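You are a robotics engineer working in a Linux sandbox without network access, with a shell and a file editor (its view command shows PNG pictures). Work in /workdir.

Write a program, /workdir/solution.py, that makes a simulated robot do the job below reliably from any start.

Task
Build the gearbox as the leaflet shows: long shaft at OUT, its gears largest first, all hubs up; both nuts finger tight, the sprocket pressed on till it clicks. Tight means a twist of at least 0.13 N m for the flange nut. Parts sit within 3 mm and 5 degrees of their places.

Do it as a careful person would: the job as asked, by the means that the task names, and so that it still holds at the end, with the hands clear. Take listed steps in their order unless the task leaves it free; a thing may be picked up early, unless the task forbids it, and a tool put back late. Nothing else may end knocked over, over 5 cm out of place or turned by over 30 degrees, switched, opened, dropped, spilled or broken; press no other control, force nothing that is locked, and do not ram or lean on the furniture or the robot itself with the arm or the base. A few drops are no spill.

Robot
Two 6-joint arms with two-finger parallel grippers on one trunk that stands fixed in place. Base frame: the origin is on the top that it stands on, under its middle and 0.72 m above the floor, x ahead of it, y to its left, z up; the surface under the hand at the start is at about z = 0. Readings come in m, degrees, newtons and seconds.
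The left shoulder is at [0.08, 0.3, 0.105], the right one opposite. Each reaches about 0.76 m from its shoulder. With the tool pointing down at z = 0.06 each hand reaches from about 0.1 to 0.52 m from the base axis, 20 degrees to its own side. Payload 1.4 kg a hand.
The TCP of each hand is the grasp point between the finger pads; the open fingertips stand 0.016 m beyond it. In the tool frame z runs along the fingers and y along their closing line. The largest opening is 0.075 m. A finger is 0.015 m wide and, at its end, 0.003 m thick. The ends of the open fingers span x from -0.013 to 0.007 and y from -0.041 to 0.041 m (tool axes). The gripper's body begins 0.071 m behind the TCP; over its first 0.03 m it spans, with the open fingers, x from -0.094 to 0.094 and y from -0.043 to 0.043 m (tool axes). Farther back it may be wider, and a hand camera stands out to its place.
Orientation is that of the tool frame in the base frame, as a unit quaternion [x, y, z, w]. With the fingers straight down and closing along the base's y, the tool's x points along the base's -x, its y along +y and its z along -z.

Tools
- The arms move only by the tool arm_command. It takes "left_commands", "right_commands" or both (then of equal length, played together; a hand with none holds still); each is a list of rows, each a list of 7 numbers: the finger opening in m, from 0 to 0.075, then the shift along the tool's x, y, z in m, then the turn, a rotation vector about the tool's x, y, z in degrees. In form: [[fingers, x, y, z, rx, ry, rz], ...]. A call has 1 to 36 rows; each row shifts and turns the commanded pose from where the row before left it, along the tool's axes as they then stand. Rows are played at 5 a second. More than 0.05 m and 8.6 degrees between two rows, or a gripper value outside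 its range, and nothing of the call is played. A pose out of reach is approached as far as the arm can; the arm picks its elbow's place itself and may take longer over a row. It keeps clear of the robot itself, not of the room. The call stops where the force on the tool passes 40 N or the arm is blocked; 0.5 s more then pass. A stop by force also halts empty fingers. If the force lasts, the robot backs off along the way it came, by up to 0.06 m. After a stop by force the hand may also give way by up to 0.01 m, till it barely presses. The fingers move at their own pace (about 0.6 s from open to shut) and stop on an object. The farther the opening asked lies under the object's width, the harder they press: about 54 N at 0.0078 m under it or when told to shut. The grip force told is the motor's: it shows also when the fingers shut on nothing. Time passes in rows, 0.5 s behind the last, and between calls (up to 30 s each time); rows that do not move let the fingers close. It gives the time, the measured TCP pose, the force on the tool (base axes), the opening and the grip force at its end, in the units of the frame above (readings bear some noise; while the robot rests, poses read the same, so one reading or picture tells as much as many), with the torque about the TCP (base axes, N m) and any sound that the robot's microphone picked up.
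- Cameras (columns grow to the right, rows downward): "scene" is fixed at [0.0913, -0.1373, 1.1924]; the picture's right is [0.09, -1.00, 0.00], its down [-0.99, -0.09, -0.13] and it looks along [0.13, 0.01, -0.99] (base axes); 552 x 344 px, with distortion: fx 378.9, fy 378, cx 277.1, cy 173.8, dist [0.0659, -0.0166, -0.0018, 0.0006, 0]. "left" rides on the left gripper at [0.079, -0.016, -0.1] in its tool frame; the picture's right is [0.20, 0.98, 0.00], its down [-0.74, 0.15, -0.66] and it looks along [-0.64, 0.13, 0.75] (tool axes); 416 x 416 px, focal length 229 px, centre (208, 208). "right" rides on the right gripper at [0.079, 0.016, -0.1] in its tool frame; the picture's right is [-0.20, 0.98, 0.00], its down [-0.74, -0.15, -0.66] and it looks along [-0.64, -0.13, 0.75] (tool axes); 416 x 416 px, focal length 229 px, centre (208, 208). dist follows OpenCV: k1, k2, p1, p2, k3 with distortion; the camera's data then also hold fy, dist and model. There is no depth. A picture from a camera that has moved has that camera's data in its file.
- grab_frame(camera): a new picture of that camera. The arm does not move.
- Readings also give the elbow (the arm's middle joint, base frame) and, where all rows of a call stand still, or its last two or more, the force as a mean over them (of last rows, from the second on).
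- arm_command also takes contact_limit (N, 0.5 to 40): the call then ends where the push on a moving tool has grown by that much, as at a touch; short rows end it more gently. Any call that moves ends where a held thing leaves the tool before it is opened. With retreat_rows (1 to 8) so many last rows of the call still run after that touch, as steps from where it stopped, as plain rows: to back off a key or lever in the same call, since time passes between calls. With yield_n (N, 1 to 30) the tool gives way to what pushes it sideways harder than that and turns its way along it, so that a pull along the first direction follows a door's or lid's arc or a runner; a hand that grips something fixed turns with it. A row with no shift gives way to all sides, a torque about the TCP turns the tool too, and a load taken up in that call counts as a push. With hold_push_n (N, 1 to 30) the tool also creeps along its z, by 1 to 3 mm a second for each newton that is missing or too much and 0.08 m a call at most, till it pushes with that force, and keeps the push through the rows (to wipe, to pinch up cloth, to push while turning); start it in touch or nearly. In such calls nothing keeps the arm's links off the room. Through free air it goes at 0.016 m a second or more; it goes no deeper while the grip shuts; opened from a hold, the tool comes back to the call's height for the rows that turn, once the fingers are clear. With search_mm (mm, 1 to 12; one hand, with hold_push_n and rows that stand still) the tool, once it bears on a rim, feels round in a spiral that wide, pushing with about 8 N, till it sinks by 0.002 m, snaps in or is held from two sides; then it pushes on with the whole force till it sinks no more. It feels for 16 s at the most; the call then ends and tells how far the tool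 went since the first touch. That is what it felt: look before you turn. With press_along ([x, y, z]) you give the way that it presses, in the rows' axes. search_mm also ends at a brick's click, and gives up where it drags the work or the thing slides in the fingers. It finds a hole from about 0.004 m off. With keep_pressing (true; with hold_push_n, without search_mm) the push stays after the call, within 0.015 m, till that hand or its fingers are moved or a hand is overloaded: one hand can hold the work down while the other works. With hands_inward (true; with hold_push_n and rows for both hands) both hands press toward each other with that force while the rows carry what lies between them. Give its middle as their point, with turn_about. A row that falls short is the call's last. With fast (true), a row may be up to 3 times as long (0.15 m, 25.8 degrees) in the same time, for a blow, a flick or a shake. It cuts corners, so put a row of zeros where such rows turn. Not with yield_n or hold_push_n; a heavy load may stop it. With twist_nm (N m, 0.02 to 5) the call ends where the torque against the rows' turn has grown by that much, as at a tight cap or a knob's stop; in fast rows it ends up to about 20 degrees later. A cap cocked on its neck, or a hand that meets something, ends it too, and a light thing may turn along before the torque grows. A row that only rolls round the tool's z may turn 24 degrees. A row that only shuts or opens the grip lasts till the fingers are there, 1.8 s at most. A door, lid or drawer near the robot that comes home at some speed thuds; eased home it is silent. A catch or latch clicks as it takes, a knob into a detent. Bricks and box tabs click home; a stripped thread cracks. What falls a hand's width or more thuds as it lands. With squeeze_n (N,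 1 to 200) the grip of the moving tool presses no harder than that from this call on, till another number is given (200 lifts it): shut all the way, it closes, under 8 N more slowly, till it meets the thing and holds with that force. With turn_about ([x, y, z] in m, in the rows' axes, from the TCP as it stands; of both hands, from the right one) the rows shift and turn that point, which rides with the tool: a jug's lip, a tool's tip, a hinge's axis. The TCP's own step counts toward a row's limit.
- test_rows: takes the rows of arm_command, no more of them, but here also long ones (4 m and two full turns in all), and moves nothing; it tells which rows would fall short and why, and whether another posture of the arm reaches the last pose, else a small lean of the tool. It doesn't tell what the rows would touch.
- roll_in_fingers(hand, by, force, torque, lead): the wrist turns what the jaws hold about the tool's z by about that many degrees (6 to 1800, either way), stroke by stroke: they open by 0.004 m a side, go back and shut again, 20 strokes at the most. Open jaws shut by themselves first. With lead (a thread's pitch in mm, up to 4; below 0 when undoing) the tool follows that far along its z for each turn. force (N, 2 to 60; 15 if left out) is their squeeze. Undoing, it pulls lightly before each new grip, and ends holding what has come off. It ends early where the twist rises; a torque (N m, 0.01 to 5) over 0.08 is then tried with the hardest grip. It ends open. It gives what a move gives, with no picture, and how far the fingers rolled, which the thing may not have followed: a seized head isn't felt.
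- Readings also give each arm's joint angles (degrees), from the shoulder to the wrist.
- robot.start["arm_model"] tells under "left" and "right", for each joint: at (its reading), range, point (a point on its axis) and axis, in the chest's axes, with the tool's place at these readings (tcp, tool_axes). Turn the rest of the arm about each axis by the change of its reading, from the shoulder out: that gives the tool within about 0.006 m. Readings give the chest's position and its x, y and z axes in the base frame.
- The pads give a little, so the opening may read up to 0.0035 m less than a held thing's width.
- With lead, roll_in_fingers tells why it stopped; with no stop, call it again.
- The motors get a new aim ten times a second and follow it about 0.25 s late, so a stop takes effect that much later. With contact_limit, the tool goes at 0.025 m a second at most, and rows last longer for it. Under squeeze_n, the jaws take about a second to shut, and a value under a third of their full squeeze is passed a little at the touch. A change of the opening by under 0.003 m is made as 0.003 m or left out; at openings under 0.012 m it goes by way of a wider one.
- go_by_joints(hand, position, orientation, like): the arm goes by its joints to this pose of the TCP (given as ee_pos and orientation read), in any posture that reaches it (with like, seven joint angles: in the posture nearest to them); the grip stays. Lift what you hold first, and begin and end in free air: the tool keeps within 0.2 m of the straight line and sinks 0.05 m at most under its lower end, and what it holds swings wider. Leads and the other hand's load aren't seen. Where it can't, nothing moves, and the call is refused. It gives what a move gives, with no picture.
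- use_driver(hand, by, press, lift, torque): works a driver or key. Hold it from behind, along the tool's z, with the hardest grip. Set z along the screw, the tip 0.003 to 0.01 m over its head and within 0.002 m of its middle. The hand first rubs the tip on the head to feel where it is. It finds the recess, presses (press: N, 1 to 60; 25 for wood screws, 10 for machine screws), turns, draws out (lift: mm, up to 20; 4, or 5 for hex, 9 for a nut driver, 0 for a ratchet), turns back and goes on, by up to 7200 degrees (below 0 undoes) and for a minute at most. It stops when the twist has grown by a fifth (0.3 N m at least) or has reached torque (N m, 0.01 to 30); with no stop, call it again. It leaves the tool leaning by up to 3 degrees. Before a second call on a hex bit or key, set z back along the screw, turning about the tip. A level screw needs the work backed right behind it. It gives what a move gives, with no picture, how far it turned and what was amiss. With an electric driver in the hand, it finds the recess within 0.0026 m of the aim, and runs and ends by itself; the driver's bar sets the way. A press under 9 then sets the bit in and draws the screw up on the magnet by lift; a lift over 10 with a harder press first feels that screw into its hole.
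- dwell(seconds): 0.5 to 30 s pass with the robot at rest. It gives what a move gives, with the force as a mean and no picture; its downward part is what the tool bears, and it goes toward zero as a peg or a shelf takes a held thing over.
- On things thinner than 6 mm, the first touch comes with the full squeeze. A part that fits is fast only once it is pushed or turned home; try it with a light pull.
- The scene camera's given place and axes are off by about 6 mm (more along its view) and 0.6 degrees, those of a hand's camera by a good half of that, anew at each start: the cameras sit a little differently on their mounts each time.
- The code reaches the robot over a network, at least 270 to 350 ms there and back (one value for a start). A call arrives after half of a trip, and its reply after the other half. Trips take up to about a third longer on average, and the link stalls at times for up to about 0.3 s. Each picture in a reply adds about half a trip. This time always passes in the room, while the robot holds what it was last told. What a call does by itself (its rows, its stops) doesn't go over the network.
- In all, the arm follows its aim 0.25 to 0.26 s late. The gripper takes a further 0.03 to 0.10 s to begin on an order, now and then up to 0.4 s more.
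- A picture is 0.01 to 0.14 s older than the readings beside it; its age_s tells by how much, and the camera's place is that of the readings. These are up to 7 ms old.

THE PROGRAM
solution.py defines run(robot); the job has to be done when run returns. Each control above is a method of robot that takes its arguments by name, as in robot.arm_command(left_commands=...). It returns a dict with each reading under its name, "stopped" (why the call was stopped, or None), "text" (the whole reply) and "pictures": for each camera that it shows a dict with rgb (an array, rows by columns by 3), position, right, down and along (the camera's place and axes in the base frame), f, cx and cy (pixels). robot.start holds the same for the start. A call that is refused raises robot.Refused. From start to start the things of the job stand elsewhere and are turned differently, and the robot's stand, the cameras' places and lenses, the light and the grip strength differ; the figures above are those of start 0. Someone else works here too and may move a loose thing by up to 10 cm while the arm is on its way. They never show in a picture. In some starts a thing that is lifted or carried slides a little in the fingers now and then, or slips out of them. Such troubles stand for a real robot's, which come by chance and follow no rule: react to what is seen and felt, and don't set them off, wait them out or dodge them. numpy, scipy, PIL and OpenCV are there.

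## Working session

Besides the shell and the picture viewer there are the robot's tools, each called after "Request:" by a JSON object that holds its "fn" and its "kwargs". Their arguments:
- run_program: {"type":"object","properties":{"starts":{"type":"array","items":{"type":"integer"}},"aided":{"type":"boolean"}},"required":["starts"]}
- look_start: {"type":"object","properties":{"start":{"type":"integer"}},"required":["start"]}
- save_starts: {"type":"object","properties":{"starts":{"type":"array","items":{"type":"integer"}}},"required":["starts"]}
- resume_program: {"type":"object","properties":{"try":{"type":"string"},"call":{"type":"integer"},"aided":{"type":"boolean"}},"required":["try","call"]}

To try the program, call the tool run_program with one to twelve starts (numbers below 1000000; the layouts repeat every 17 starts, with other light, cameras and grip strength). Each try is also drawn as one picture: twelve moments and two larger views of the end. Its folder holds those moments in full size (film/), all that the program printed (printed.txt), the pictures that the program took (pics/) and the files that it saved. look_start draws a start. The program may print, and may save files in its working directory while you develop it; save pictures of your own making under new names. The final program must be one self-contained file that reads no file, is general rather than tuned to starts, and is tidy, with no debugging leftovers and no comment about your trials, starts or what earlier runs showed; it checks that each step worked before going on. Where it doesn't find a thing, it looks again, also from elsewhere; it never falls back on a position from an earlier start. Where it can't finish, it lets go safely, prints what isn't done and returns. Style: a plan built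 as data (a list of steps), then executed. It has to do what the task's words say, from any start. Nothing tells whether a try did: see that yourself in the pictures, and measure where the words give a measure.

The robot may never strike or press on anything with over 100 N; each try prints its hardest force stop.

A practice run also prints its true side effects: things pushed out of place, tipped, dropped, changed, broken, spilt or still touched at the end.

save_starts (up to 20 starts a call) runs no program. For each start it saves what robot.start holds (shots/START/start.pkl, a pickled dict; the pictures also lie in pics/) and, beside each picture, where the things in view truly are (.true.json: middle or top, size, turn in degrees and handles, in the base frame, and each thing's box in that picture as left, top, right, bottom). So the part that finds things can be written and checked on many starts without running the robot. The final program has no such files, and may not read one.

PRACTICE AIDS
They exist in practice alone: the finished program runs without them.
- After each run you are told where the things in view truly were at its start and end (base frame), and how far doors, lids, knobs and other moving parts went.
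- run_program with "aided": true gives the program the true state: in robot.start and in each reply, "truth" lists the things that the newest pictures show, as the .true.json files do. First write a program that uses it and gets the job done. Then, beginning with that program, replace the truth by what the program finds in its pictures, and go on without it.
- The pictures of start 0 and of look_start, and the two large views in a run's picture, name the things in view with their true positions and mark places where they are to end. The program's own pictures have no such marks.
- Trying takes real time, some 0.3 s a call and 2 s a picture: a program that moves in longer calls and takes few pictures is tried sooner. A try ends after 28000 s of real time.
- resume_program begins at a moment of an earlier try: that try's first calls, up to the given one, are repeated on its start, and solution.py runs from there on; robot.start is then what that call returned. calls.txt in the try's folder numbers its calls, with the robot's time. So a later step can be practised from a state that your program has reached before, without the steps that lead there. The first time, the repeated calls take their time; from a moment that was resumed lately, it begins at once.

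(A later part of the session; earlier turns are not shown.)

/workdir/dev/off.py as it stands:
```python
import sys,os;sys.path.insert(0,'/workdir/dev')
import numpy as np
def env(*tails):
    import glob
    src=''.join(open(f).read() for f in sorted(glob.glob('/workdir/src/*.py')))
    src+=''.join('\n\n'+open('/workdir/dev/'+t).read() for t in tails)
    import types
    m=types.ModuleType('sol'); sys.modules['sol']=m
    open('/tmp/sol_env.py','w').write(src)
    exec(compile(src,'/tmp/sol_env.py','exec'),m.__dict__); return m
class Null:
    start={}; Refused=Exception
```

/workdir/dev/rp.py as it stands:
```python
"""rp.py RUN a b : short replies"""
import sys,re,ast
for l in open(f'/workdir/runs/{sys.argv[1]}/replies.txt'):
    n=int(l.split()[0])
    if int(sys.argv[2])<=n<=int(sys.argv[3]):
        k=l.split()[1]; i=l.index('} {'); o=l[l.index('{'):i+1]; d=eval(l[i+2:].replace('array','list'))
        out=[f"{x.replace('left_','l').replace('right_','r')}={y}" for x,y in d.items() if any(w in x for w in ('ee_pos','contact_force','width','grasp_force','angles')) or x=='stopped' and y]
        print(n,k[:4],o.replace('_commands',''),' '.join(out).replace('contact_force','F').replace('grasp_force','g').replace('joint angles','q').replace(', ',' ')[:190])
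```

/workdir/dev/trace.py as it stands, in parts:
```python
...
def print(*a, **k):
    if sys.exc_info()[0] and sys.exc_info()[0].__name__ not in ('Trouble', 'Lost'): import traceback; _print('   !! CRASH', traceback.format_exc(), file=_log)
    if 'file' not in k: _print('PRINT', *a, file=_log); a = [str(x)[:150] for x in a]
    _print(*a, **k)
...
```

```bash
cd /workdir && cat src/b_shapes.py | sed -n 1,200p
```

```text
# -------------------------------------------------------------------- shapes
# Shapes are given in mm, with the origin in the middle of the thing's foot. An edge
# point is a row: place, tangent, outward normal, and the contrast. That is inside minus
# outside in brightness, red over green and blue over yellow; then a bright line; then
# a step in brightness of either sign.

LIGHT, RED, BLUE, RIDGE, STEP = np.eye(5)
DARK, STEEL, BRASS, BRONZE = -LIGHT, 1.5 * BLUE, -0.7 * BLUE, 0.3 * RED - 0.5 * BLUE
METAL = STEEL + STEP / 2
TINTS = {"red": 0.6 * RED, "yellow": 0.2 * LIGHT - 0.5 * BLUE, "blue": 0.6 * BLUE - 0.2 * RED, "green": -0.7 * RED}
HUES = {"red": (0.96, -0.39), "yellow": (0.1, -1.05), "blue": (-0.46, 0.96), "green": (-0.7, 0.0),
        "steel": (-0.04, 0.16), "brass": (0.13, -0.6), "wood": (0.2, -0.25)}

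SEAT_Y, SEAT_TOP, SEAT_FLOOR = 25, 24.8, 16.5
POST_Y, POST_TOP, STUD_TOP = 88, 110, 137.5
BEARING_TALL, GEAR_TALL, TEETH_TALL, HUB = 11, 19, 11, 13.1
SHAFT_PIN, COLLAR_TOP, SHAFT_RADIUS = 14, 16.5, 7.5
BRIDGE_TALL, NUT_TALL, FLANGE_TALL, NUT_FLAT = 12, 12, 2, 7.5
SPROCKET_TALL, SPROCKET_DISC, SPROCKET_HUB, SPROCKET_TEETH = 15, 4.5, 13.4, 13
RACK_Y, RACK_FOOT, RACK_TOP, RACK_HALF = 28, 6, 19, (20, 50)
LEAFLET_HALF, LEAFLET_TALL, LEAFLET_LEAN = 210, 265, 27 * DEG
BENCH_FRONT, BENCH_BACK, BENCH_HALF = -450, 390, 630


def edge_rows(places, tangents, normals, contrast):
    places = np.asarray(places, float) * MM
    return np.hstack([np.broadcast_to(part, (len(places), np.shape(part)[-1]))
                      for part in (places, tangents, normals, contrast)])


def circle(middle, radius, contrast, eye=None, facing=(-1, 1)):
    """A level circle; with an eye, only the arc whose normal faces it within these cosines."""
    angles = np.linspace(0, 2 * np.pi, int(np.clip(2.6 * radius, 16, 48)), endpoint=False)
    normals = np.c_[np.cos(angles), np.sin(angles), 0 * angles]
    if eye is not None:
        sight = eye - middle - radius * normals
        cosine = (normals * sight).sum(1) / length(sight)
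        normals = normals[(cosine >= facing[0]) & (cosine <= facing[1])]
    return edge_rows(middle + radius * normals, np.cross(Z, normals), normals, contrast)


def line(first, second, outward, contrast, spacing=3.0):
    span = np.subtract(second, first)
    count = max(1, round(length(span) / spacing))
    return edge_rows(first + np.outer((np.arange(count) + 0.5) / count, span), span / length(span), outward, contrast)


def flanks(foot, top, radii, contrast, eye):
    """The two side lines of an upright cone."""
    sight = (eye - foot) * [1, 1, 0]
    radius = radii[0] + (radii[1] - radii[0]) * (eye[2] - foot[2]) / (top - foot[2])
    spread = np.arccos(np.clip(radius / length(sight), -1, 1))
    normals = [level(heading(sight) + sign * spread) for sign in (1, -1)]
    return np.vstack([line(foot + radii[0] * normal, foot + (top - foot[2]) * Z + radii[1] * normal, normal, contrast)
                      for normal in normals])


def drum(foot, top, radius, contrast, eye):
    """The outline of a cylinder about the z axis."""
    rows = [flanks(foot * Z, top, (radius, radius), contrast, eye)] * int(length(eye[:2]) > radius)
    for height, end in ((foot, -1), (top, 1)):
        rows.append(circle(height * Z, radius, contrast, eye, (-1, 0) if end * (eye[2] - height) > 0 else (0, 1)))
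        rows[-1][:, 8] = end
    return np.vstack(rows)


def prism(corners, foot, top, contrast, eye, spacing=3.0):
    """The outline of an upright prism whose corners run anticlockwise."""
    rows = []
    for first, second in zip(corners, np.roll(corners, -1, 0)):
        normal = np.cross(second - first, Z) / length(second - first)
        height = foot if normal @ (eye - first) > 0 else top
        if height is not None:
            rows.append(line(first + height * Z, second + height * Z, normal, contrast, spacing))
    return np.vstack(rows) if rows else np.zeros((0, 14))


RIM = [np.array([59, 0, 29.2])] + [59 * level(angle) + [0, 45, 29.2] for angle in np.linspace(0, np.pi / 2, 5)]


def housing_edges(eye):
    rows = []
    for sign in (1, -1):
        seat, post = sign * SEAT_Y * Y, sign * POST_Y * Y
        rows += [circle(seat + SEAT_TOP * Z, 23.3, LIGHT), circle(seat + SEAT_TOP * Z, 17.8, DARK, eye, (-1, 0.05)),
                 circle(seat + SEAT_FLOOR * Z, 11.7, DARK, eye, (-1, 0.2)),
                 flanks(post + 40 * Z, POST_TOP, (14.6, 11.8), DARK, eye),
                 circle(post + POST_TOP * Z, 11.8, STEEL, eye, (-1, 0)),
                 circle(post + STUD_TOP * Z, 4.2, STEEL, eye, (-1, 0.05))]
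        for end in (1, -1):
            corners = [corner * [end, sign, 1] for corner in RIM]
            rows += [line(first, second, [end, sign, 0], RIDGE) for first, second in zip(corners, corners[1:])]
            rows.append(line(seat + [28 * end, 0, 18], seat + [48 * end, 0, 18], Y, RIDGE))
            if end * eye[0] > 40:
                rows.append(circle(np.array([63.7 * end, 78.2 * sign, 16.2]), 5, DARK, eye, (-1, 0.05)))
    return np.vstack(rows)


def rack_edges(eye):
    corners = np.array([[1, -1, 0], [1, 1, 0], [-1, 1, 0], [-1, -1, 0]]) * [*RACK_HALF, 0]
    return prism(corners, 0, RACK_TOP, 2 * BRONZE, eye)


def bearing_edges(eye):
    top = BEARING_TALL * Z
    return np.vstack([circle(top, 14.45, DARK), circle(top, 11.05, LIGHT), circle(top, 17.2, STEEL, eye, (-1, 0))])


def shaft_edges(tall):
    def edges(eye):
        return np.vstack([circle(COLLAR_TOP * Z, 12.2, STEEL + LIGHT / 2), circle((tall - 1.5) * Z, 7.1, METAL)])
    return edges


def gear_edges(colour):
    def edges(eye):
        return np.vstack([drum(TEETH_TALL, GEAR_TALL, HUB, TINTS[colour], eye), circle(GEAR_TALL * Z, 8.85, -TINTS[colour])])
    return edges


def bridge_edges(eye):
    rows = []
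    for sign in (1, -1):
        bush, hole = sign * SEAT_Y * Y + BRIDGE_TALL * Z, sign * POST_Y * Y + BRIDGE_TALL * Z
        rows += [circle(bush, 11.1, BRONZE), circle(hole, 5.3, DARK),
                 line([19 * sign, -80, BRIDGE_TALL], [19 * sign, 80, BRIDGE_TALL], sign * X, STEEL + 0.3 * LIGHT, 5)]
    return np.vstack(rows)


def nut_edges(eye):
    top, normals = NUT_TALL * Z, np.array([level(angle) for angle in np.arange(6) * 60 * DEG])
    corners = (normals + np.roll(normals, 1, 0)) * NUT_FLAT / 1.49
    facing = normals @ eye > NUT_FLAT
    rows = [circle(0.5 * Z, 10.1, BRASS, eye, (0, 1)), circle(1.5 * Z, 10.2, BRASS, eye, (-0.3, 0)), circle(top, 4.8, STEP)]
    for side in range(6):
        rows.append(line(corners[side] + top, corners[side - 5] + top, normals[side], STEP if facing[side] else BRASS, 1.5))
        if facing[side] and facing[side - 1]:
            rows.append(line(corners[side] + 3 * Z, corners[side] + 0.95 * top, np.cross(Z, corners[side]), STEP, 1.5))
    return np.vstack(rows)


def sprocket_edges(eye):
    rows = [circle(SPROCKET_TALL * Z, 7.4, DARK), circle(SPROCKET_TALL * Z, SPROCKET_HUB, RIDGE, eye, (0.3, 1))]
    for notch in np.arange(SPROCKET_TEETH) * 2 * np.pi / SPROCKET_TEETH:
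        tooth = notch + np.pi / SPROCKET_TEETH
        normals = np.array([level(angle) for angle in np.r_[tooth + np.array([-2.5, 2.5]) * DEG, notch + np.linspace(-60, 60, 5) * DEG]])
        places = np.vstack([27.3 * normals[:2], 26.1 * level(notch) - 3.8 * normals[2:]])
        places[:, 2] = np.where(((eye - places) * normals).sum(1) > 0, 0.7, SPROCKET_DISC)
        rows.append(edge_rows(places, np.cross(Z, normals), normals, DARK))
    return np.vstack(rows)


def fallen_edges(drums, rings=()):
    """The edges of a round part from any side. Drums are (foot, top, radius, contrast); rings lie on
    an end face and are (height, the way it faces, radius, contrast)."""
    def edges(eye):
        return np.vstack([drum(*each, eye) for each in drums] + [circle(height * Z, radius, contrast) for height, end, radius, contrast in rings
                                                                 if end * (eye[2] - height) > 0.3 * length(eye)])
    return edges


FINGER_Z = np.array([13.6, 12, 4, -4, -12, -24, -36, -46, -71])
FINGER_INNER = np.array([-0.2, -0.1, 0.3, 0.7, 1.1, 1.7, 2.3, 2.8, 4.0])
FINGER_OUTER = np.array([2.6, 3.0, 4.4, 5.9, 7.1, 11.9, 16.9, 21.0, 30.0])
FINGER_BACK = np.array([5.0, -3.6, -12.9, -20.7, -27.5, -37.9, -48.2, -56.2, -90.0])
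FINGER_FRONT = 7.0


def finger_lines(width, sign):
    """A finger's front outer, front inner and back inner edge in the tool's frame."""
    front, inner, outer = 0 * FINGER_Z + FINGER_FRONT, width / 2 + FINGER_INNER, width / 2 + FINGER_OUTER
    return np.c_[front, sign * outer, FINGER_Z], np.c_[front, sign * inner, FINGER_Z], np.c_[FINGER_BACK, sign * inner, FINGER_Z]


def finger_edges(width):
    def edges(eye):
        rows = []
        for sign in (1, -1):
            outer, front, back = finger_lines(width, sign)
            rows.append(line(outer[0], front[0], X + Z, DARK, 1.0))
            for corners, normal in ((outer[:-1], sign * Y), (back[1:-2], -sign * Y)):
                rows += [line(first, second, normal, DARK) for first, second in zip(corners, corners[1:])]
        return np.vstack(rows)
    return edges


def ring(height, radius, contrast, gap, y=0.0):
    """Marks round a level circle. Marks are edge points whose normal is as long as the edge is blunt."""
    normals = np.array([level(angle) for angle in np.arange(16) * np.pi / 8])
    return edge_rows([0, y, height] + radius * normals, np.cross(Z, normals), normals * gap * MM, contrast)


def stripe(first, second, outward, contrast, gap, spacing):
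    return line(np.array(first), np.array(second), np.array(outward) * gap * MM, contrast, spacing)


def housing_marks():
    rows = []
```

```bash
cd /workdir && python dev/sh.py 3 100 2.1 037_start24:40:n:0 037_start24:41:n:0 037_start24:42:n:0 037_start24:40:4:0 037_start24:41:4:0 037_start24:42:4:0; grep -n "^FINGER" -A1 src/*.py
```

```text
src/b_shapes.py:164:FINGER_Z = np.array([13.6, 12, 4, -4, -12, -24, -36, -46, -71])
src/b_shapes.py:165:FINGER_INNER = np.array([-0.2, -0.1, 0.3, 0.7, 1.1, 1.7, 2.3, 2.8, 4.0])
src/b_shapes.py:166:FINGER_OUTER = np.array([2.6, 3.0, 4.4, 5.9, 7.1, 11.9, 16.9, 21.0, 30.0])
src/b_shapes.py:167:FINGER_BACK = np.array([5.0, -3.6, -12.9, -20.7, -27.5, -37.9, -48.2, -56.2, -90.0])
src/b_shapes.py:168:FINGER_FRONT = 7.0
src/b_shapes.py-169-
--
src/e_arm.py:32:FINGER_BALLS = finger_balls()
src/e_arm.py-33-
```

View /workdir/v/b.png

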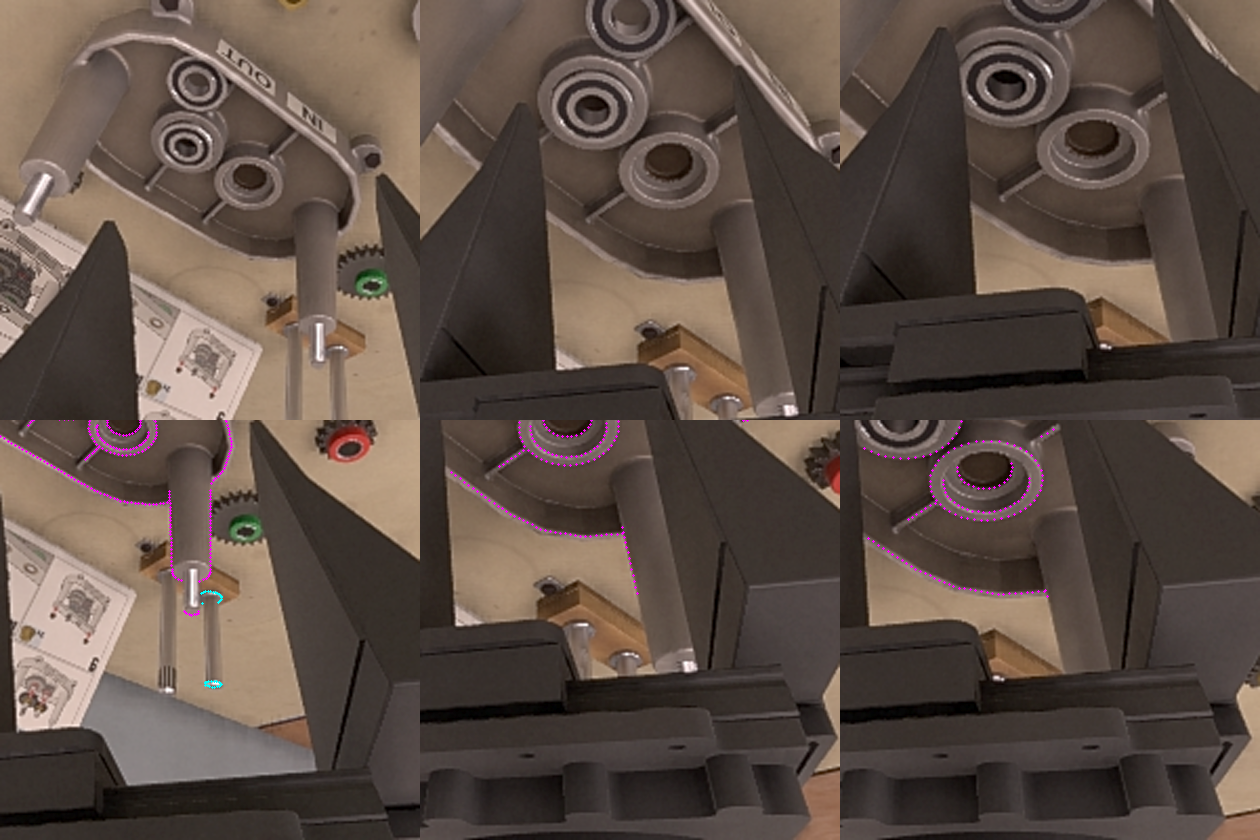

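```bash
cd /workdir && grep -n -B1 -A8 "SEATS_AND_RIBS =\|HOUSING_SOLIDS\|\"housing\":" src/b_shapes.py src/d_belief.py src/f_room.py | head -70; python dev/rp.py 037_start24 153 163;  python dev/rp.py 037_start24 176 183
```

```text
src/b_shapes.py-292-FLOOR = tuple((0, y, 56, 0, 11.5) for y in (-45, 0, 45)) + tuple((x, y, 11, 0, 14) for x in (-64, 64) for y in (-78, 78))
src/b_shapes.py:293:SEATS_AND_RIBS = np.array([(x, y, *((23, 0, SEAT_TOP) if x == 0 else (2.5, 0, 18))) for y in (SEAT_Y, -SEAT_Y)
src/b_shapes.py-294-                           for x in (0, *range(27, 55, 5), *range(-27, -55, -5))]) * MM
src/b_shapes.py-295-BEARING_MARKS = np.vstack([ring(BEARING_TALL, 12.75, -RIDGE, 3), ring(8, 18, STEEL, 3)])
src/b_shapes.py-296-NUT_MARKS = np.vstack([ring(5, 9.5, 0.7 * BRASS, 3), ring(NUT_TALL, 5, DARK, 2)])
src/b_shapes.py-297-SPROCKET_MARKS = np.vstack([ring(3, 25, DARK / 2, 4), ring(3, 25, STEEL, 4), ring(SPROCKET_TALL, 7.4, DARK, 2)])
src/b_shapes.py-298-FALLEN_BEARING = fallen_edges([(0, BEARING_TALL, 17.3, METAL)], [(height, end, radius, contrast) for height, end in ((0, -1), (BEARING_TALL, 1))
src/b_shapes.py-299-                                                                 for radius, contrast in ((14.45, DARK), (11.05, LIGHT))])
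src/b_shapes.py-300-FALLEN_NUT = fallen_edges([(0, FLANGE_TALL, 10.5, BRASS), (FLANGE_TALL, NUT_TALL, 8.1, BRASS)], [(0, -1, 5, STEP), (NUT_TALL, 1, 5, STEP)])
src/b_shapes.py-301-FALLEN_SPROCKET = fallen_edges([(0.5, SPROCKET_DISC, 25.5, METAL + DARK / 2), (SPROCKET_DISC, SPROCKET_TALL, SPROCKET_HUB, METAL)],
--
src/b_shapes.py-303-SHAPES = {
src/b_shapes.py:304:    "housing": Shape(housing_edges, POSTS + WALL + FLOOR, np.pi, housing_marks()),
src/b_shapes.py-305-    "leaflet": Shape(None, (), 2 * np.pi, leaflet_marks()),
src/b_shapes.py-306-    "rack": Shape(rack_edges, tuple((0, y, 20, 0, RACK_TOP) for y in range(-36, 37, 18)), np.pi),
src/b_shapes.py-307-    "bearing": Shape(bearing_edges, ((0, 0, 17.5, 0, BEARING_TALL),), 0.0, BEARING_MARKS, (BEARING_TALL, 9.3, HUES["steel"]), fallen=FALLEN_BEARING),
src/b_shapes.py-308-    "long shaft": shaft_shape(128),
src/b_shapes.py-309-    "short shaft": shaft_shape(106),
src/b_shapes.py-310-    "bridge": Shape(bridge_edges, tuple((0, y, 19, 0, BRIDGE_TALL) for y in range(-85, 86, 17)), np.pi,
src/b_shapes.py-311-                    bridge_marks(), (BRIDGE_TALL, 8, HUES["steel"])),
src/b_shapes.py-312-    "nut": Shape(nut_edges, ((0, 0, 10.5, 0, FLANGE_TALL), (0, 0, NUT_FLAT, FLANGE_TALL, NUT_TALL)), 60 * DEG,
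153 arm_ {'right': 7} ree_pos=[0.3591 -0.2835 0.0955] rF=[0.0 0.5 0.9] rwidth=0.059 rg=0.0 rq=[11.5 18.5 0.0 91.6 76.6 94.2 -45.8]
154 grab {'camera': 'right'} 
155 arm_ {'right': 5} ree_pos=[0.3584 -0.2842 0.0626] rF=[0.6 0.7 0.6] rwidth=0.059 rg=0.0 rq=[11.5 19.9 0.0 97.3 69.8 94.3 -46.2]
156 grab {'camera': 'right'} 
157 arm_ {'right': 4} ree_pos=[0.3585 -0.2849 0.0479] rF=[1.7 2.9 12.0] rwidth=0.059 rg=0.2 rq=[11.3 19.5 0.0 101.0 65.3 94.2 -46.3]
158 arm_ {'right': 3} ree_pos=[0.3585 -0.2848 0.0477] rF=[-1.0 2.2 16.4] rwidth=0.059 rg=0.0 rq=[11.3 19.6 0.0 100.9 65.3 94.1 -46.3]
159 arm_ {'right': 3} ree_pos=[0.3584 -0.2848 0.0476] rF=[0.3 2.9 21.8] rwidth=0.059 rg=0.4 rq=[11.3 19.6 0.0 100.9 65.3 94.1 -46.3]
160 arm_ {'right': 3} ree_pos=[0.3567 -0.285 0.0463] rF=[1.0 3.1 27.1] rwidth=0.059 rg=0.1 rq=[11.3 19.7 0.0 101.2 65.3 94.1 -46.3]
161 arm_ {'right': 3} ree_pos=[0.356 -0.2855 0.0436] rF=[0.9 4.2 32.3] rwidth=0.059 rg=0.8 rq=[11.3 20.2 0.0 101.3 65.3 94.1 -46.5]
162 arm_ {'right': 3} ree_pos=[0.3363 -0.2739 0.0444] rF=[-3.1 7.7 31.1] rwidth=0.0 rg=37.4 rq=[12.2 20.3 0.0 101.5 69.1 90.4 -45.7]
163 arm_ {'left': 2} lee_pos=[0.0905 0.581 0.1954] lF=[0.0 0.3 0.2] lwidth=0.0578 lg=0.1 lq=[-82.8 -6.3 0.0 94.6 69.8 90.8 -3.8]
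176 grab {'camera': 'right'} 
177 arm_ {'right': 4} ree_pos=[0.3384 -0.2834 0.0488] rF=[-0.5 -0.1 0.9] rwidth=0.043 rg=0.0 rq=[4.6 -11.0 0.0 133.6 30.3 93.6 6.3]
178 arm_ {'right': 2} ree_pos=[0.3374 -0.2836 0.0473] rF=[0.4 0.4 1.4] rwidth=0.043 rg=0.0 rq=[4.5 -11.0 0.0 134.0 30.1 93.6 6.3]
179 grab {'camera': 'right'} 
180 arm_ {'right': 4} ree_pos=[0.346 -0.284 0.0361] rF=[-15.8 4.9 13.5] rwidth=0.0425 rg=0.1 rq=[4.7 -8.5 0.0 134.8 26.1 94.2 6.3]
181 arm_ {'right': 3} ree_pos=[0.347 -0.2847 0.0349] rF=[-26.4 6.9 20.0] rwidth=0.0422 rg=0.1 rq=[5.0 -8.2 0.0 135.0 25.6 95.1 6.7]
182 arm_ {'right': 3} stopped=stopped in row 2 (right hand): the force on the tool passed its limit at 45 N (the readings are from after the stop); the commanded pose is now the measured one ree_pos=[0.3456 -0.28
183 arm_ {'left': 2} lee_pos=[0.0902 0.5806 0.1947] lF=[-0.1 0.0 -0.2] lwidth=0.0658 lg=0.1 lq=[-82.8 -6.4 0.0 94.8 69.8 90.8 -3.8]
```

```bash
cd /workdir && cat > dev/t48.py <<'E'
import glob,re,numpy as np,ast
F=[];R=[]
for f in sorted(glob.glob('/workdir/runs/03[0-4]_*/replies.txt')):
    prev=None
    for l in open(f):
        if ' arm_command ' not in l: continue
        i=l.index('} {'); o=eval(l[l.index('{'):i+1]); d=eval(l[i+2:].replace('array','list'))
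        side='left' if 'left_commands' in o else 'right'
        if len(o)>1: continue
        F.append((np.linalg.norm(d[side+'_contact_force']),d[side+'_ee_pos'][2],*d[side+'_contact_force'],np.hypot(d[side+'_ee_pos'][0]-.08,abs(d[side+'_ee_pos'][1]-(.3 if side=='left' else -.3)))))
F=np.array(F);print(len(F))
for lo,hi in((0,.18),(.18,.25),(.25,.4),(.4,.9)):
    m=(F[:,5]>lo)&(F[:,5]<=hi)&(F[:,1]>.165); print(lo,hi,m.sum(),np.percentile(F[m,0],[50,90,99,99.9,100]).round(1), np.percentile(F[m,4],[0,1,50,99,100]).round(1))
E
python dev/t48.py; cat dev/ed.py; sed -n 285,293p src/b_shapes.py; grep -n "def clearance" -A16 src/f_room.py; grep -n "settle(" src/*.py | wc -l
```

```text
11614
0 0.18 209 [1.4 2.5 3.8 4.2 4.3] [-4.  -2.8  0.3  2.4  3.5]
0.18 0.25 186 [1.6 2.7 4.5 4.8 4.8] [-3.5 -2.6  0.   2.5  3.4]
0.25 0.4 2144 [1.9 3.9 6.6 8.2 8.3] [-6.4 -4.6 -0.6  2.6  4.3]
0.4 0.9 279 [3.1 7.2 8.7 8.9 8.9] [-5.  -4.7 -1.   3.7  4.3]
def sub(f,a,b,n=1):
    import glob
    f=glob.glob('/workdir/src/'+f+'*')[0]; s=open(f).read(); assert s.count(a)>=1,(f,a); assert n==0 or s.count(a)==n,(f,a,s.count(a)); open(f,'w').write(s.replace(a,b))
def cut(f,a,b,new):
    """replaces from a up to (not including) b"""
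    import glob
    f=glob.glob('/workdir/src/'+f+'*')[0]; s=open(f).read(); assert s.count(a)==1,(f,a,s.count(a)); i=s.index(a); j=s.index(b,i+1) if b else len(s); open(f,'w').write(s[:i]+new+s[j:])

TEETH = {"small red gear": 14, "large red gear": 26, "small yellow gear": 16, "large yellow gear": 24,
         "small blue gear": 17, "large blue gear": 23, "small green gear": 15, "large green gear": 25}
POSTS = tuple(solid for y in (POST_Y, -POST_Y)
              for solid in ((0, y, 14.5, 0, 60), (0, y, 12.5, 60, POST_TOP), (0, y, 5, POST_TOP, STUD_TOP)))
WALL = tuple((x * end, y * sign, 4, 0, 28.5) for first, second in zip(RIM, RIM[1:]) for end in (1, -1) for sign in (1, -1)
             for x, y in line(first, second, X, RIDGE, 8)[:, :2] / MM)
FLOOR = tuple((0, y, 56, 0, 11.5) for y in (-45, 0, 45)) + tuple((x, y, 11, 0, 14) for x in (-64, 64) for y in (-78, 78))
SEATS_AND_RIBS = np.array([(x, y, *((23, 0, SEAT_TOP) if x == 0 else (2.5, 0, 18))) for y in (SEAT_Y, -SEAT_Y)
134:    def clearance(self, arm, pose, hull, solids):
135-        """How near the arm comes to anything at that pose; the fingers may touch the bench."""
136-        balls = arm.balls(pose, hull)
137-        middles, radii = balls[:, :3], balls[:, 3]
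138-        return min(gaps(balls[:-3], solids), (middles[:, 2] - radii)[radii > 0.0115].min(), self.leeway(arm, pose) - 0.002,
139-                   (self.leaflet_gaps(middles) - radii).min() - 0.005, (self.wall_gaps(middles) - radii).min() - 0.025)
140-
141-    def hull(self, arm):
142-        """The arm's hull with what it holds."""
143-        balls = hull_balls(arm.side, max(arm.opening, arm.width))
144-        if arm.held:
145-            rims = carry(arm.held.local, arm.held.shape.rims)
146-            balls = np.vstack([balls, np.c_[rims, np.zeros(len(rims))]])
147-        return balls
148-
149-    def column(self, arm, pose, height):
150-        """Poses straight up from this one, or None if the arm doesn't get that high."""
12
```

```bash
cd /workdir && cat src/i_assembly.py
```

```text
# ------------------------------------------------------------------ assembly

IN, OUT = SEAT_Y, -SEAT_Y
SHAFT_FOOT, GEAR_FOOT, SPROCKET_FOOT, NUT_FOOT = 14, 31, 123.5, 121.5
SLIDE, SHAFT_SLIDE = sigmas_of(1.5, 1.5, 0.7, 1.0), sigmas_of(1.5, 1.5, 1.0, 3.0)
NUT_SWING = GRIPS["nut"].width + 12 * MM
THREAD_START, PITCH, STROKE, FINGER_TIGHT = 130, 1.5, 60 * DEG, 0.25


def tip_pose(point, yaw, tilt):
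    """The tool's pose with the tips of the shut fingers on a point."""
    axes = tool_axes(yaw, tilt)
    return frame(axes, point + (TIP_BEYOND * np.cos(tilt) + TIP_HALF * np.sin(tilt)) * Z - axes @ PINCH)


class Builder(Rescuer):
    """Fits the parts, with the arm that stands nearer to the housing."""

    grasp = None

    def place(self, y, z):
        return carry(self.housing.pose, np.array([0, y, z]) * MM)

    def height(self, thing):
        return (thing.position[2] - self.housing.position[2]) / MM

    def frontal(self, y, z, rise=0.02, sunk=0.0):
        """A berth between the posts, which the tool reaches from the front."""
        return Berth(self.place(y, z), rise, self.ahead + np.arange(-45, 46, 7.5) * DEG, CLOSE_FIT, sunk)

    # ----- moves that the steps share

    def take(self, part, berth):
        self.grasp = self.fetch(part, self.arm, berth)

    def held(self, y, z, turned=0.0):
        """The tool's pose that has the held part's foot at this place of the housing."""
        return self.holding(self.arm, self.place(y, z), self.grasp.yaw + turned)

    def over(self, y, z):
        return lambda rise: self.held(y, z + rise / MM)

    def over_shaft(self, shaft):
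        return lambda rise: self.holding(self.arm, carry(shaft.pose, (shaft.shape.tall + 1.5 * MM) * Z) + rise * Z, self.grasp.yaw)

    def shaft_at(self, y):
        return self.named("long shaft" if y == OUT else "short shaft")

    def check_hold(self, *others):
        """Looks how the part now sits in the fingers, and whether what it goes onto is still there."""
        part = self.arm.held
        for doubt in (1, 3):
            self.belief.loosen(part.slot, doubt * GRIPS[part.kind].doubt(SHAFT_SLIDE if part.shape.slender else SLIDE))
            held, *standing = self.look(self.arm, part, *others)
            if held and False not in standing:
                return
        raise Trouble("the shaft is not as it was fitted" if held else f"the {part.kind} is not in the fingers as it was taken")

    def line_up(self, held_at, *others):
        """Brings the held part just over its hole or pin; held_at(rise) is the tool's pose that high over it."""
        for _ in range(3):
            self.arm.settle(held_at(5 * MM), 0.8 * MM, 3)
            if not self.look(self.arm, self.arm.held, *others)[0]:
                self.check_hold(*others)
            if length((self.arm.held.position - (held_at(0) @ self.arm.held.local)[:3, 3])[:2]) < 0.7 * MM:
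                break

    def approach(self, held_at, *others, over=0.018):
        arm = self.arm
        self.travel(arm, arm.lifted(held_at(0), held_at(over)[2, 3]))
        self.check_hold(*others)
        self.line_up(held_at, *others)

    def push(self, poses, step=2 * MM):
        """Aims through these poses, which the soft arm follows as far as it can; gives the held part's height."""
        self.arm.follow(poses, step, 2)
        return self.height(self.arm.held)

    def enter(self, held_at, *others, depth=2.5 * MM):
        """Starts the held part that deep into its hole or onto its pin, feeling round if it lands on the rim."""
        def entered(poses, step):
            self.push(poses, step)
            return self.arm.held.position[2] < (held_at(-depth) @ self.arm.held.local)[2, 3]

        for _ in range(3):
            low = held_at(-depth - 5.5 * MM)
            spirals = ([shifted(low, radius * MM * level(1.05 * turns)) for turns, radius in enumerate(np.linspace(*radii, 19))]
                       for radii in ((1, 4.5), (4.5, 7.5)))
            if entered([held_at(-depth - 4.5 * MM)], 2 * MM) or any(entered(spiral + [low], 0.01) for spiral in spirals):
                return
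            self.arm.follow([held_at(9 * MM)])
            self.check_hold(*others)
            self.line_up(held_at, *others)
        raise Trouble(f"the {self.arm.held.kind} does not go in")

    def release(self, y, z, sigmas, rise=0.03):
        """Eases off, opens and draws back."""
        arm = self.arm
        arm.follow([shifted(arm.pose, -MM * Z)])
        own = heading(arm.held.pose[:3, 0]) - self.ahead
        self.let_go(arm, self.housing, upright(np.array([0, y, z]) * MM, own), sigmas)
        arm.follow([arm.lifted(arm.pose, arm.pose[2, 3] + rise * share) for share in (0.5, 1)], 0.015)

    def lies_home(self, part, y, z, sigmas, within):
        """Looks whether the part lies level at its place, from a second side if need be."""
        home = upright(np.array([0, y, z]) * MM, heading(part.local[:3, 0]))
        for stop in (None, (0.07, 0), (0.04, 30), (0.04, -30)):
            if stop is None or self.stand_before(self.arm, *stop):
                part.put(self.housing, home, sigmas)
                if self.look(self.arm, part)[0] and self.height(part) > z - 6:
                    break
        else:
            part.known, part.dropped = False, True
            raise Trouble(f"the {part.kind} is not at its place")
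        if self.height(part) > z + within or lean_of(part.local) > 3.5 * DEG:
            return False
        part.put(self.housing, upright(home[:3, 3], heading(part.local[:3, 0])), sigmas_of(0.5, 2, 0.3, 0.3))
        return True

    def reach_in(self, pose):
        """Goes to a pose in the gearbox: straight from nearby, else from above."""
        if length((self.arm.pose - pose)[:2, 3]) > 0.035:
            self.travel(self.arm, self.arm.lifted(pose, pose[2, 3] + 0.02))
        self.arm.settle(pose, 1.2 * MM, 4)

    def grip_again(self, part, y):
        self.arm.opening = GRIPS[part.kind].width + CLOSE_FIT
        self.reach_in(grasp_pose(part.kind, self.place(y, self.height(part)), self.grasp.yaw, self.grasp.tilt))
        self.close_on(self.arm, part)

    def press(self, point, depth):
        """Presses on a point with the tips of the shut fingers."""
        arm, pose = self.arm, tip_pose(point, self.grasp.yaw, self.grasp.tilt)
        arm.opening = 0.0
        self.reach_in(shifted(pose, 0.008 * Z))
        arm.follow([shifted(pose, -depth * Z)], 3 * MM, 2)
        arm.follow([arm.lifted(pose, pose[2, 3] + rise) for rise in (0.012, 0.03)], 0.015)
        arm.set_opening(0.045)

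    # ----- the steps: each part is first fitted, then checked and brought fully home

    def fit_bearing(self, bearing, y, z):
        self.take(bearing, self.frontal(y, 21, sunk=0.008))
        self.approach(self.over(y, SEAT_TOP))
        self.enter(self.over(y, SEAT_TOP), depth=0.5 * MM)
        self.push([self.held(y, SEAT_TOP - 11)])
        self.release(y, z, sigmas_of(5, 0, 0.4, 2))

    def level_bearing(self, bearing, y, z):
        for _ in range(6):
            if self.lies_home(bearing, y, z, sigmas_of(5, 0, 0.4, 2), 1.7):
                return
            self.press(self.place(y, z + BEARING_TALL + 2) + 13.5 * MM * level(heading(-bearing.pose[:3, 2])), 10 * MM)
        raise Trouble("the bearing does not lie flat in its seat")

    def fit_shaft(self, shaft, y, z):
        self.take(shaft, self.frontal(y, z))
        self.arm.follow([shifted(self.arm.pose, max(0.028 - shaft.position[2], 0) * Z)], 4 * MM)
        self.approach(self.over(y, SEAT_FLOOR + BEARING_TALL))
        self.enter(self.over(y, SEAT_FLOOR + BEARING_TALL))
        for sway in (0, 1, 2):
            home = self.held(y, z - 5.5)
            rocking = [twisted(home, np.r_[sway * DEG * level(angle), 0, 0, 0]) for angle in range(7 * bool(sway))]
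            if self.push(rocking + [home]) < z + 3 + 2.5 * sway:
                return self.release(y, z, sigmas_of(0.5, 0, 0.3, 0.3), 0.07)
        raise Trouble(f"the {shaft.kind} does not go down into its bearing")

    def check_shaft(self, shaft, y, z):
        for _ in range(3):
            if self.lies_home(shaft, y, z, sigmas_of(1, 0, 0.4, 2), 2.5):
                return
            self.press(carry(shaft.pose, shaft.shape.tall * Z), 12 * MM)
        raise Trouble(f"the {shaft.kind} does not stand fully down in its bearing")

    def gear_berth(self, y, z):
        """The gear at IN comes first and may slide down the last bit; its partner at OUT is led into mesh."""
        low = z + 6 if y == OUT else max(z + 6, 72)
        return self.frontal(y, low, self.shaft_at(y).shape.tall + (SHAFT_FOOT + 8 - low) * MM)

    def fit_gear(self, gear, y, z):
        shaft = self.shaft_at(y)
        self.take(gear, self.gear_berth(y, z))
        self.belief.loosen(shaft.slot, sigmas_of(0.3, 0, 0, 0))
        self.approach(self.over_shaft(shaft), shaft, over=0.03)
        self.enter(self.over_shaft(shaft), shaft)
        self.lower_gear(gear, y, z)

    def lower_gear(self, gear, y, z):
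        """Pushes the gear down and lets go; where tooth meets tooth, lifts it and turns it by part of a tooth."""
        hull, solids = hull_balls(self.arm.side, GRIPS[gear.kind].width + CLOSE_FIT), self.solids(gear)
        low, tooth, last = self.gear_berth(y, z).foot[2] / MM, 2 * np.pi / gear.shape.teeth, 0
        while low > z + 7 and self.clearance(self.arm, self.held(y, low - 6), hull, solids) > 2 * MM:
            low -= 2
        self.arm.follow([self.held(y, low + 10)], 0.01, 0)
        for turned in np.array([0, 1 / 3, -1 / 3, 1 / 6, -1 / 6]) * tooth:
            lifting = [self.held(y, low + 9, last), self.held(y, low + 9, turned)] if turned else []
            if self.push(lifting + [self.held(y, low - 6, turned)], 4 * MM) < low + 0.5:
                break
            last = turned
        self.release(y, z, sigmas_of(2, 0, 0.6, 4))

    def mesh_gear(self, gear, y, z):
        for _ in range(3):
            if self.lies_home(gear, y, z, sigmas_of(2, 0, 0.6, 4), 3.5):
                return
            self.grip_again(gear, y)
            self.lower_gear(gear, y, z)
        raise Trouble(f"the {gear.kind} does not come down to its place")

    def fit_bridge(self, bridge, y, z):
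        arm, mouth = self.arm, SHAFT_FOOT + self.shaft_at(OUT).shape.tall / MM + 1.5
        self.take(bridge, Berth(self.place(y, z), 0.012, self.ahead + np.array([-90, 90]) * DEG, CLOSE_FIT, tilts=(0, 32 * DEG)))
        half_turns = round((heading(bridge.pose[:3, 0]) - yaw_of(arm.pose) + self.grasp.yaw - self.ahead) / np.pi)

        def held_at(rise):
            """Lengthwise over the studs, rolled about its length as far as the wrist needs up there."""
            along = level(self.ahead + np.pi / 2)
            goal = upright(self.place(y, mouth) + rise * Z, self.ahead + np.pi * half_turns)
            poses = [twisted(goal, np.r_[-along * roll, 0, 0, 0]) @ inverse(bridge.local) for roll in np.arange(0, 20, 0.5) * DEG]
            return next((pose for pose in poses if arm.slack(pose) > 1.5 * DEG), poses[-1])

        self.approach(held_at, over=0.016)
        self.enter(held_at)
        for sway in (0, 1, 2):
            home = held_at((z - mouth - 5) * MM)
            rocking = [shifted(home, sway * MM * level(angle)) for angle in range(7 * bool(sway))]
            if self.push([held_at(-depth * MM) for depth in (12, 18, 24) if not sway] + rocking + [home], 3 * MM) < z + 2:
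                break
        self.release(y, z, sigmas_of(1, 0.5, 0.6, 3), 0.02)

    def level_bridge(self, bridge, y, z):
        for _ in range(4):
            if self.lies_home(bridge, y, z, sigmas_of(1, 0.5, 0.6, 3), 2.5):
                return
            high = max((carry(bridge.pose, [0, end * 0.057, bridge.shape.tall]) for end in (1, -1)), key=lambda point: point[2])
            self.press(high, 12 * MM)
        raise Trouble("the bridge does not lie on the posts")

    def fit_nut(self, nut, y, z):
        """Sets the nut on its stud and gives it a first turn."""
        outward = heading(self.place(y, z) - self.arm.foot)
        self.take(nut, Berth(self.place(y, z + 4), 0.02, np.array([outward]), CLOSE_FIT, tilts=(12 * DEG, 28 * DEG)))
        self.approach(self.over(y, STUD_TOP))
        self.enter(self.over(y, STUD_TOP), depth=5 * MM)
        self.push([self.held(y, THREAD_START - 3, -turned) for turned in np.linspace(0, STROKE, 9)], 0.04)
        self.check_hold()
        height, own = self.height(nut), heading(nut.pose[:3, 0]) - self.ahead
        if height > STUD_TOP - 3.5:
            raise Trouble("the nut does not go onto its stud")
        self.let_go(self.arm, self.housing, upright(np.array([0, y, max(height - 1, THREAD_START - 0.5)]) * MM, own), sigmas_of(1, 3, 0.5, 1), NUT_SWING)

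    def stroke(self, nut, y, height):
        """Swings back, grips and turns; tells whether it had the nut, how far it turned and whether the twist ended it."""
        arm, middle = self.arm, self.grasp.yaw

        def arc(first, last, sink):
            yaws = np.linspace(first, last, 2 + int(abs(last - first) / (8 * DEG)))[1:]
            return [grasp_pose("nut", self.place(y, height - sink), yaw, self.grasp.tilt) for yaw in yaws]

        first = middle + STROKE + wrap(heading(nut.pose[:3, 0]) + np.pi / 2 - middle + 15 * DEG, 60 * DEG) - 15 * DEG
        rows = arm.rows(arc(middle + wrap(yaw_of(arm.pose) - middle), first, 0), 0.04) + arm.still()
        arm.opening = 0.0
        arm.play(rows + arm.still())
        gripped, before = abs(arm.width - GRIPS["nut"].width + MM) < 2 * MM, yaw_of(arm.pose)
        stop = arm.play(arm.rows(arc(first, middle - STROKE, 1), 0.04) + arm.still(), twist_nm=FINGER_TIGHT)
        turned = wrap(before - yaw_of(arm.pose))
        arm.opening = NUT_SWING
        arm.play(arm.still())
        arm.learn_trail(0.5)
        height = max(height - PITCH * turned / (2 * np.pi), NUT_FOOT - 1)
        nut.put(self.housing, upright(np.array([0, y, height]) * MM, before - turned + np.pi / 2 - self.ahead),
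                sigmas_of(1, 4 if gripped else 30, 0.5, 1))
        return gripped, turned, bool(stop)

    def tighten_nut(self, nut, y, z):
        """Turns the nut on, stroke by stroke, until two strokes running end early at the twist of finger tight."""
        arm, tight, missed = self.arm, 0, 0
        gripped = length(carry(arm.pose, PINCH) - nut.shape.middle(nut.pose)) < 0.012
        for count in range(45):
            if not gripped:
                arm.opening, about = NUT_SWING, grasp_pose("nut", nut.position, self.grasp.yaw, self.grasp.tilt)
                self.reach_in(shifted(about, 0.012 * Z))
                arm.settle(about)
            gripped, turned, stopped = self.stroke(nut, y, self.height(nut))
            if stopped or not gripped or count % 4 == 0:
                missed = 0 if self.look(arm, nut)[0] or gripped else missed + 1
            if missed == 2:
                nut.known, nut.dropped = False, True
                raise Trouble("the nut is not on its stud")
            tight = tight + 1 if stopped and gripped and self.height(nut) < z + 2 and (not tight or turned < 30 * DEG) else 0
            if tight == 2:
                return arm.follow([arm.lifted(arm.pose, arm.pose[2, 3] + 0.03)], 0.015)
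        raise Trouble("the nut does not come tight")

    def fit_sprocket(self, sprocket, y, z):
        shaft, outward = self.shaft_at(y), heading(self.place(y, z) - self.arm.foot)
        self.take(sprocket, Berth(self.place(y, z), 0.03, outward + np.arange(-30, 31, 15) * DEG, CLOSE_FIT))
        self.approach(self.over_shaft(shaft))
        self.arm.heard.clear()
        self.enter(self.over_shaft(shaft), depth=5 * MM)
        self.press_sprocket(y, z)

    def press_sprocket(self, y, z):
        """Presses the held sprocket straight down, ever harder, until it clicks; then lets go."""
        arm = self.arm
        self.push([self.held(y, z - 4)], 3 * MM)
        seated = self.held(y, self.height(arm.held))
        for force in range(8, 46, 4):
            if arm.heard or arm.force[2] > 36 or arm.play(arm.rows([arm.linkage.pushing(seated, -force * Z)], 3 * MM) + arm.still(2)):
                break
        arm.follow([seated], 6 * MM)
        self.release(y, z, sigmas_of(1, 3, 0.5, 2))

    def click_sprocket(self, sprocket, y, z):
        for _ in range(3):
            if self.lies_home(sprocket, y, z, sigmas_of(1, 3, 0.5, 2), 4) and self.arm.heard:
                return
            self.grip_again(sprocket, y)
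            self.press_sprocket(y, z)
        raise Trouble("the sprocket does not click")
```

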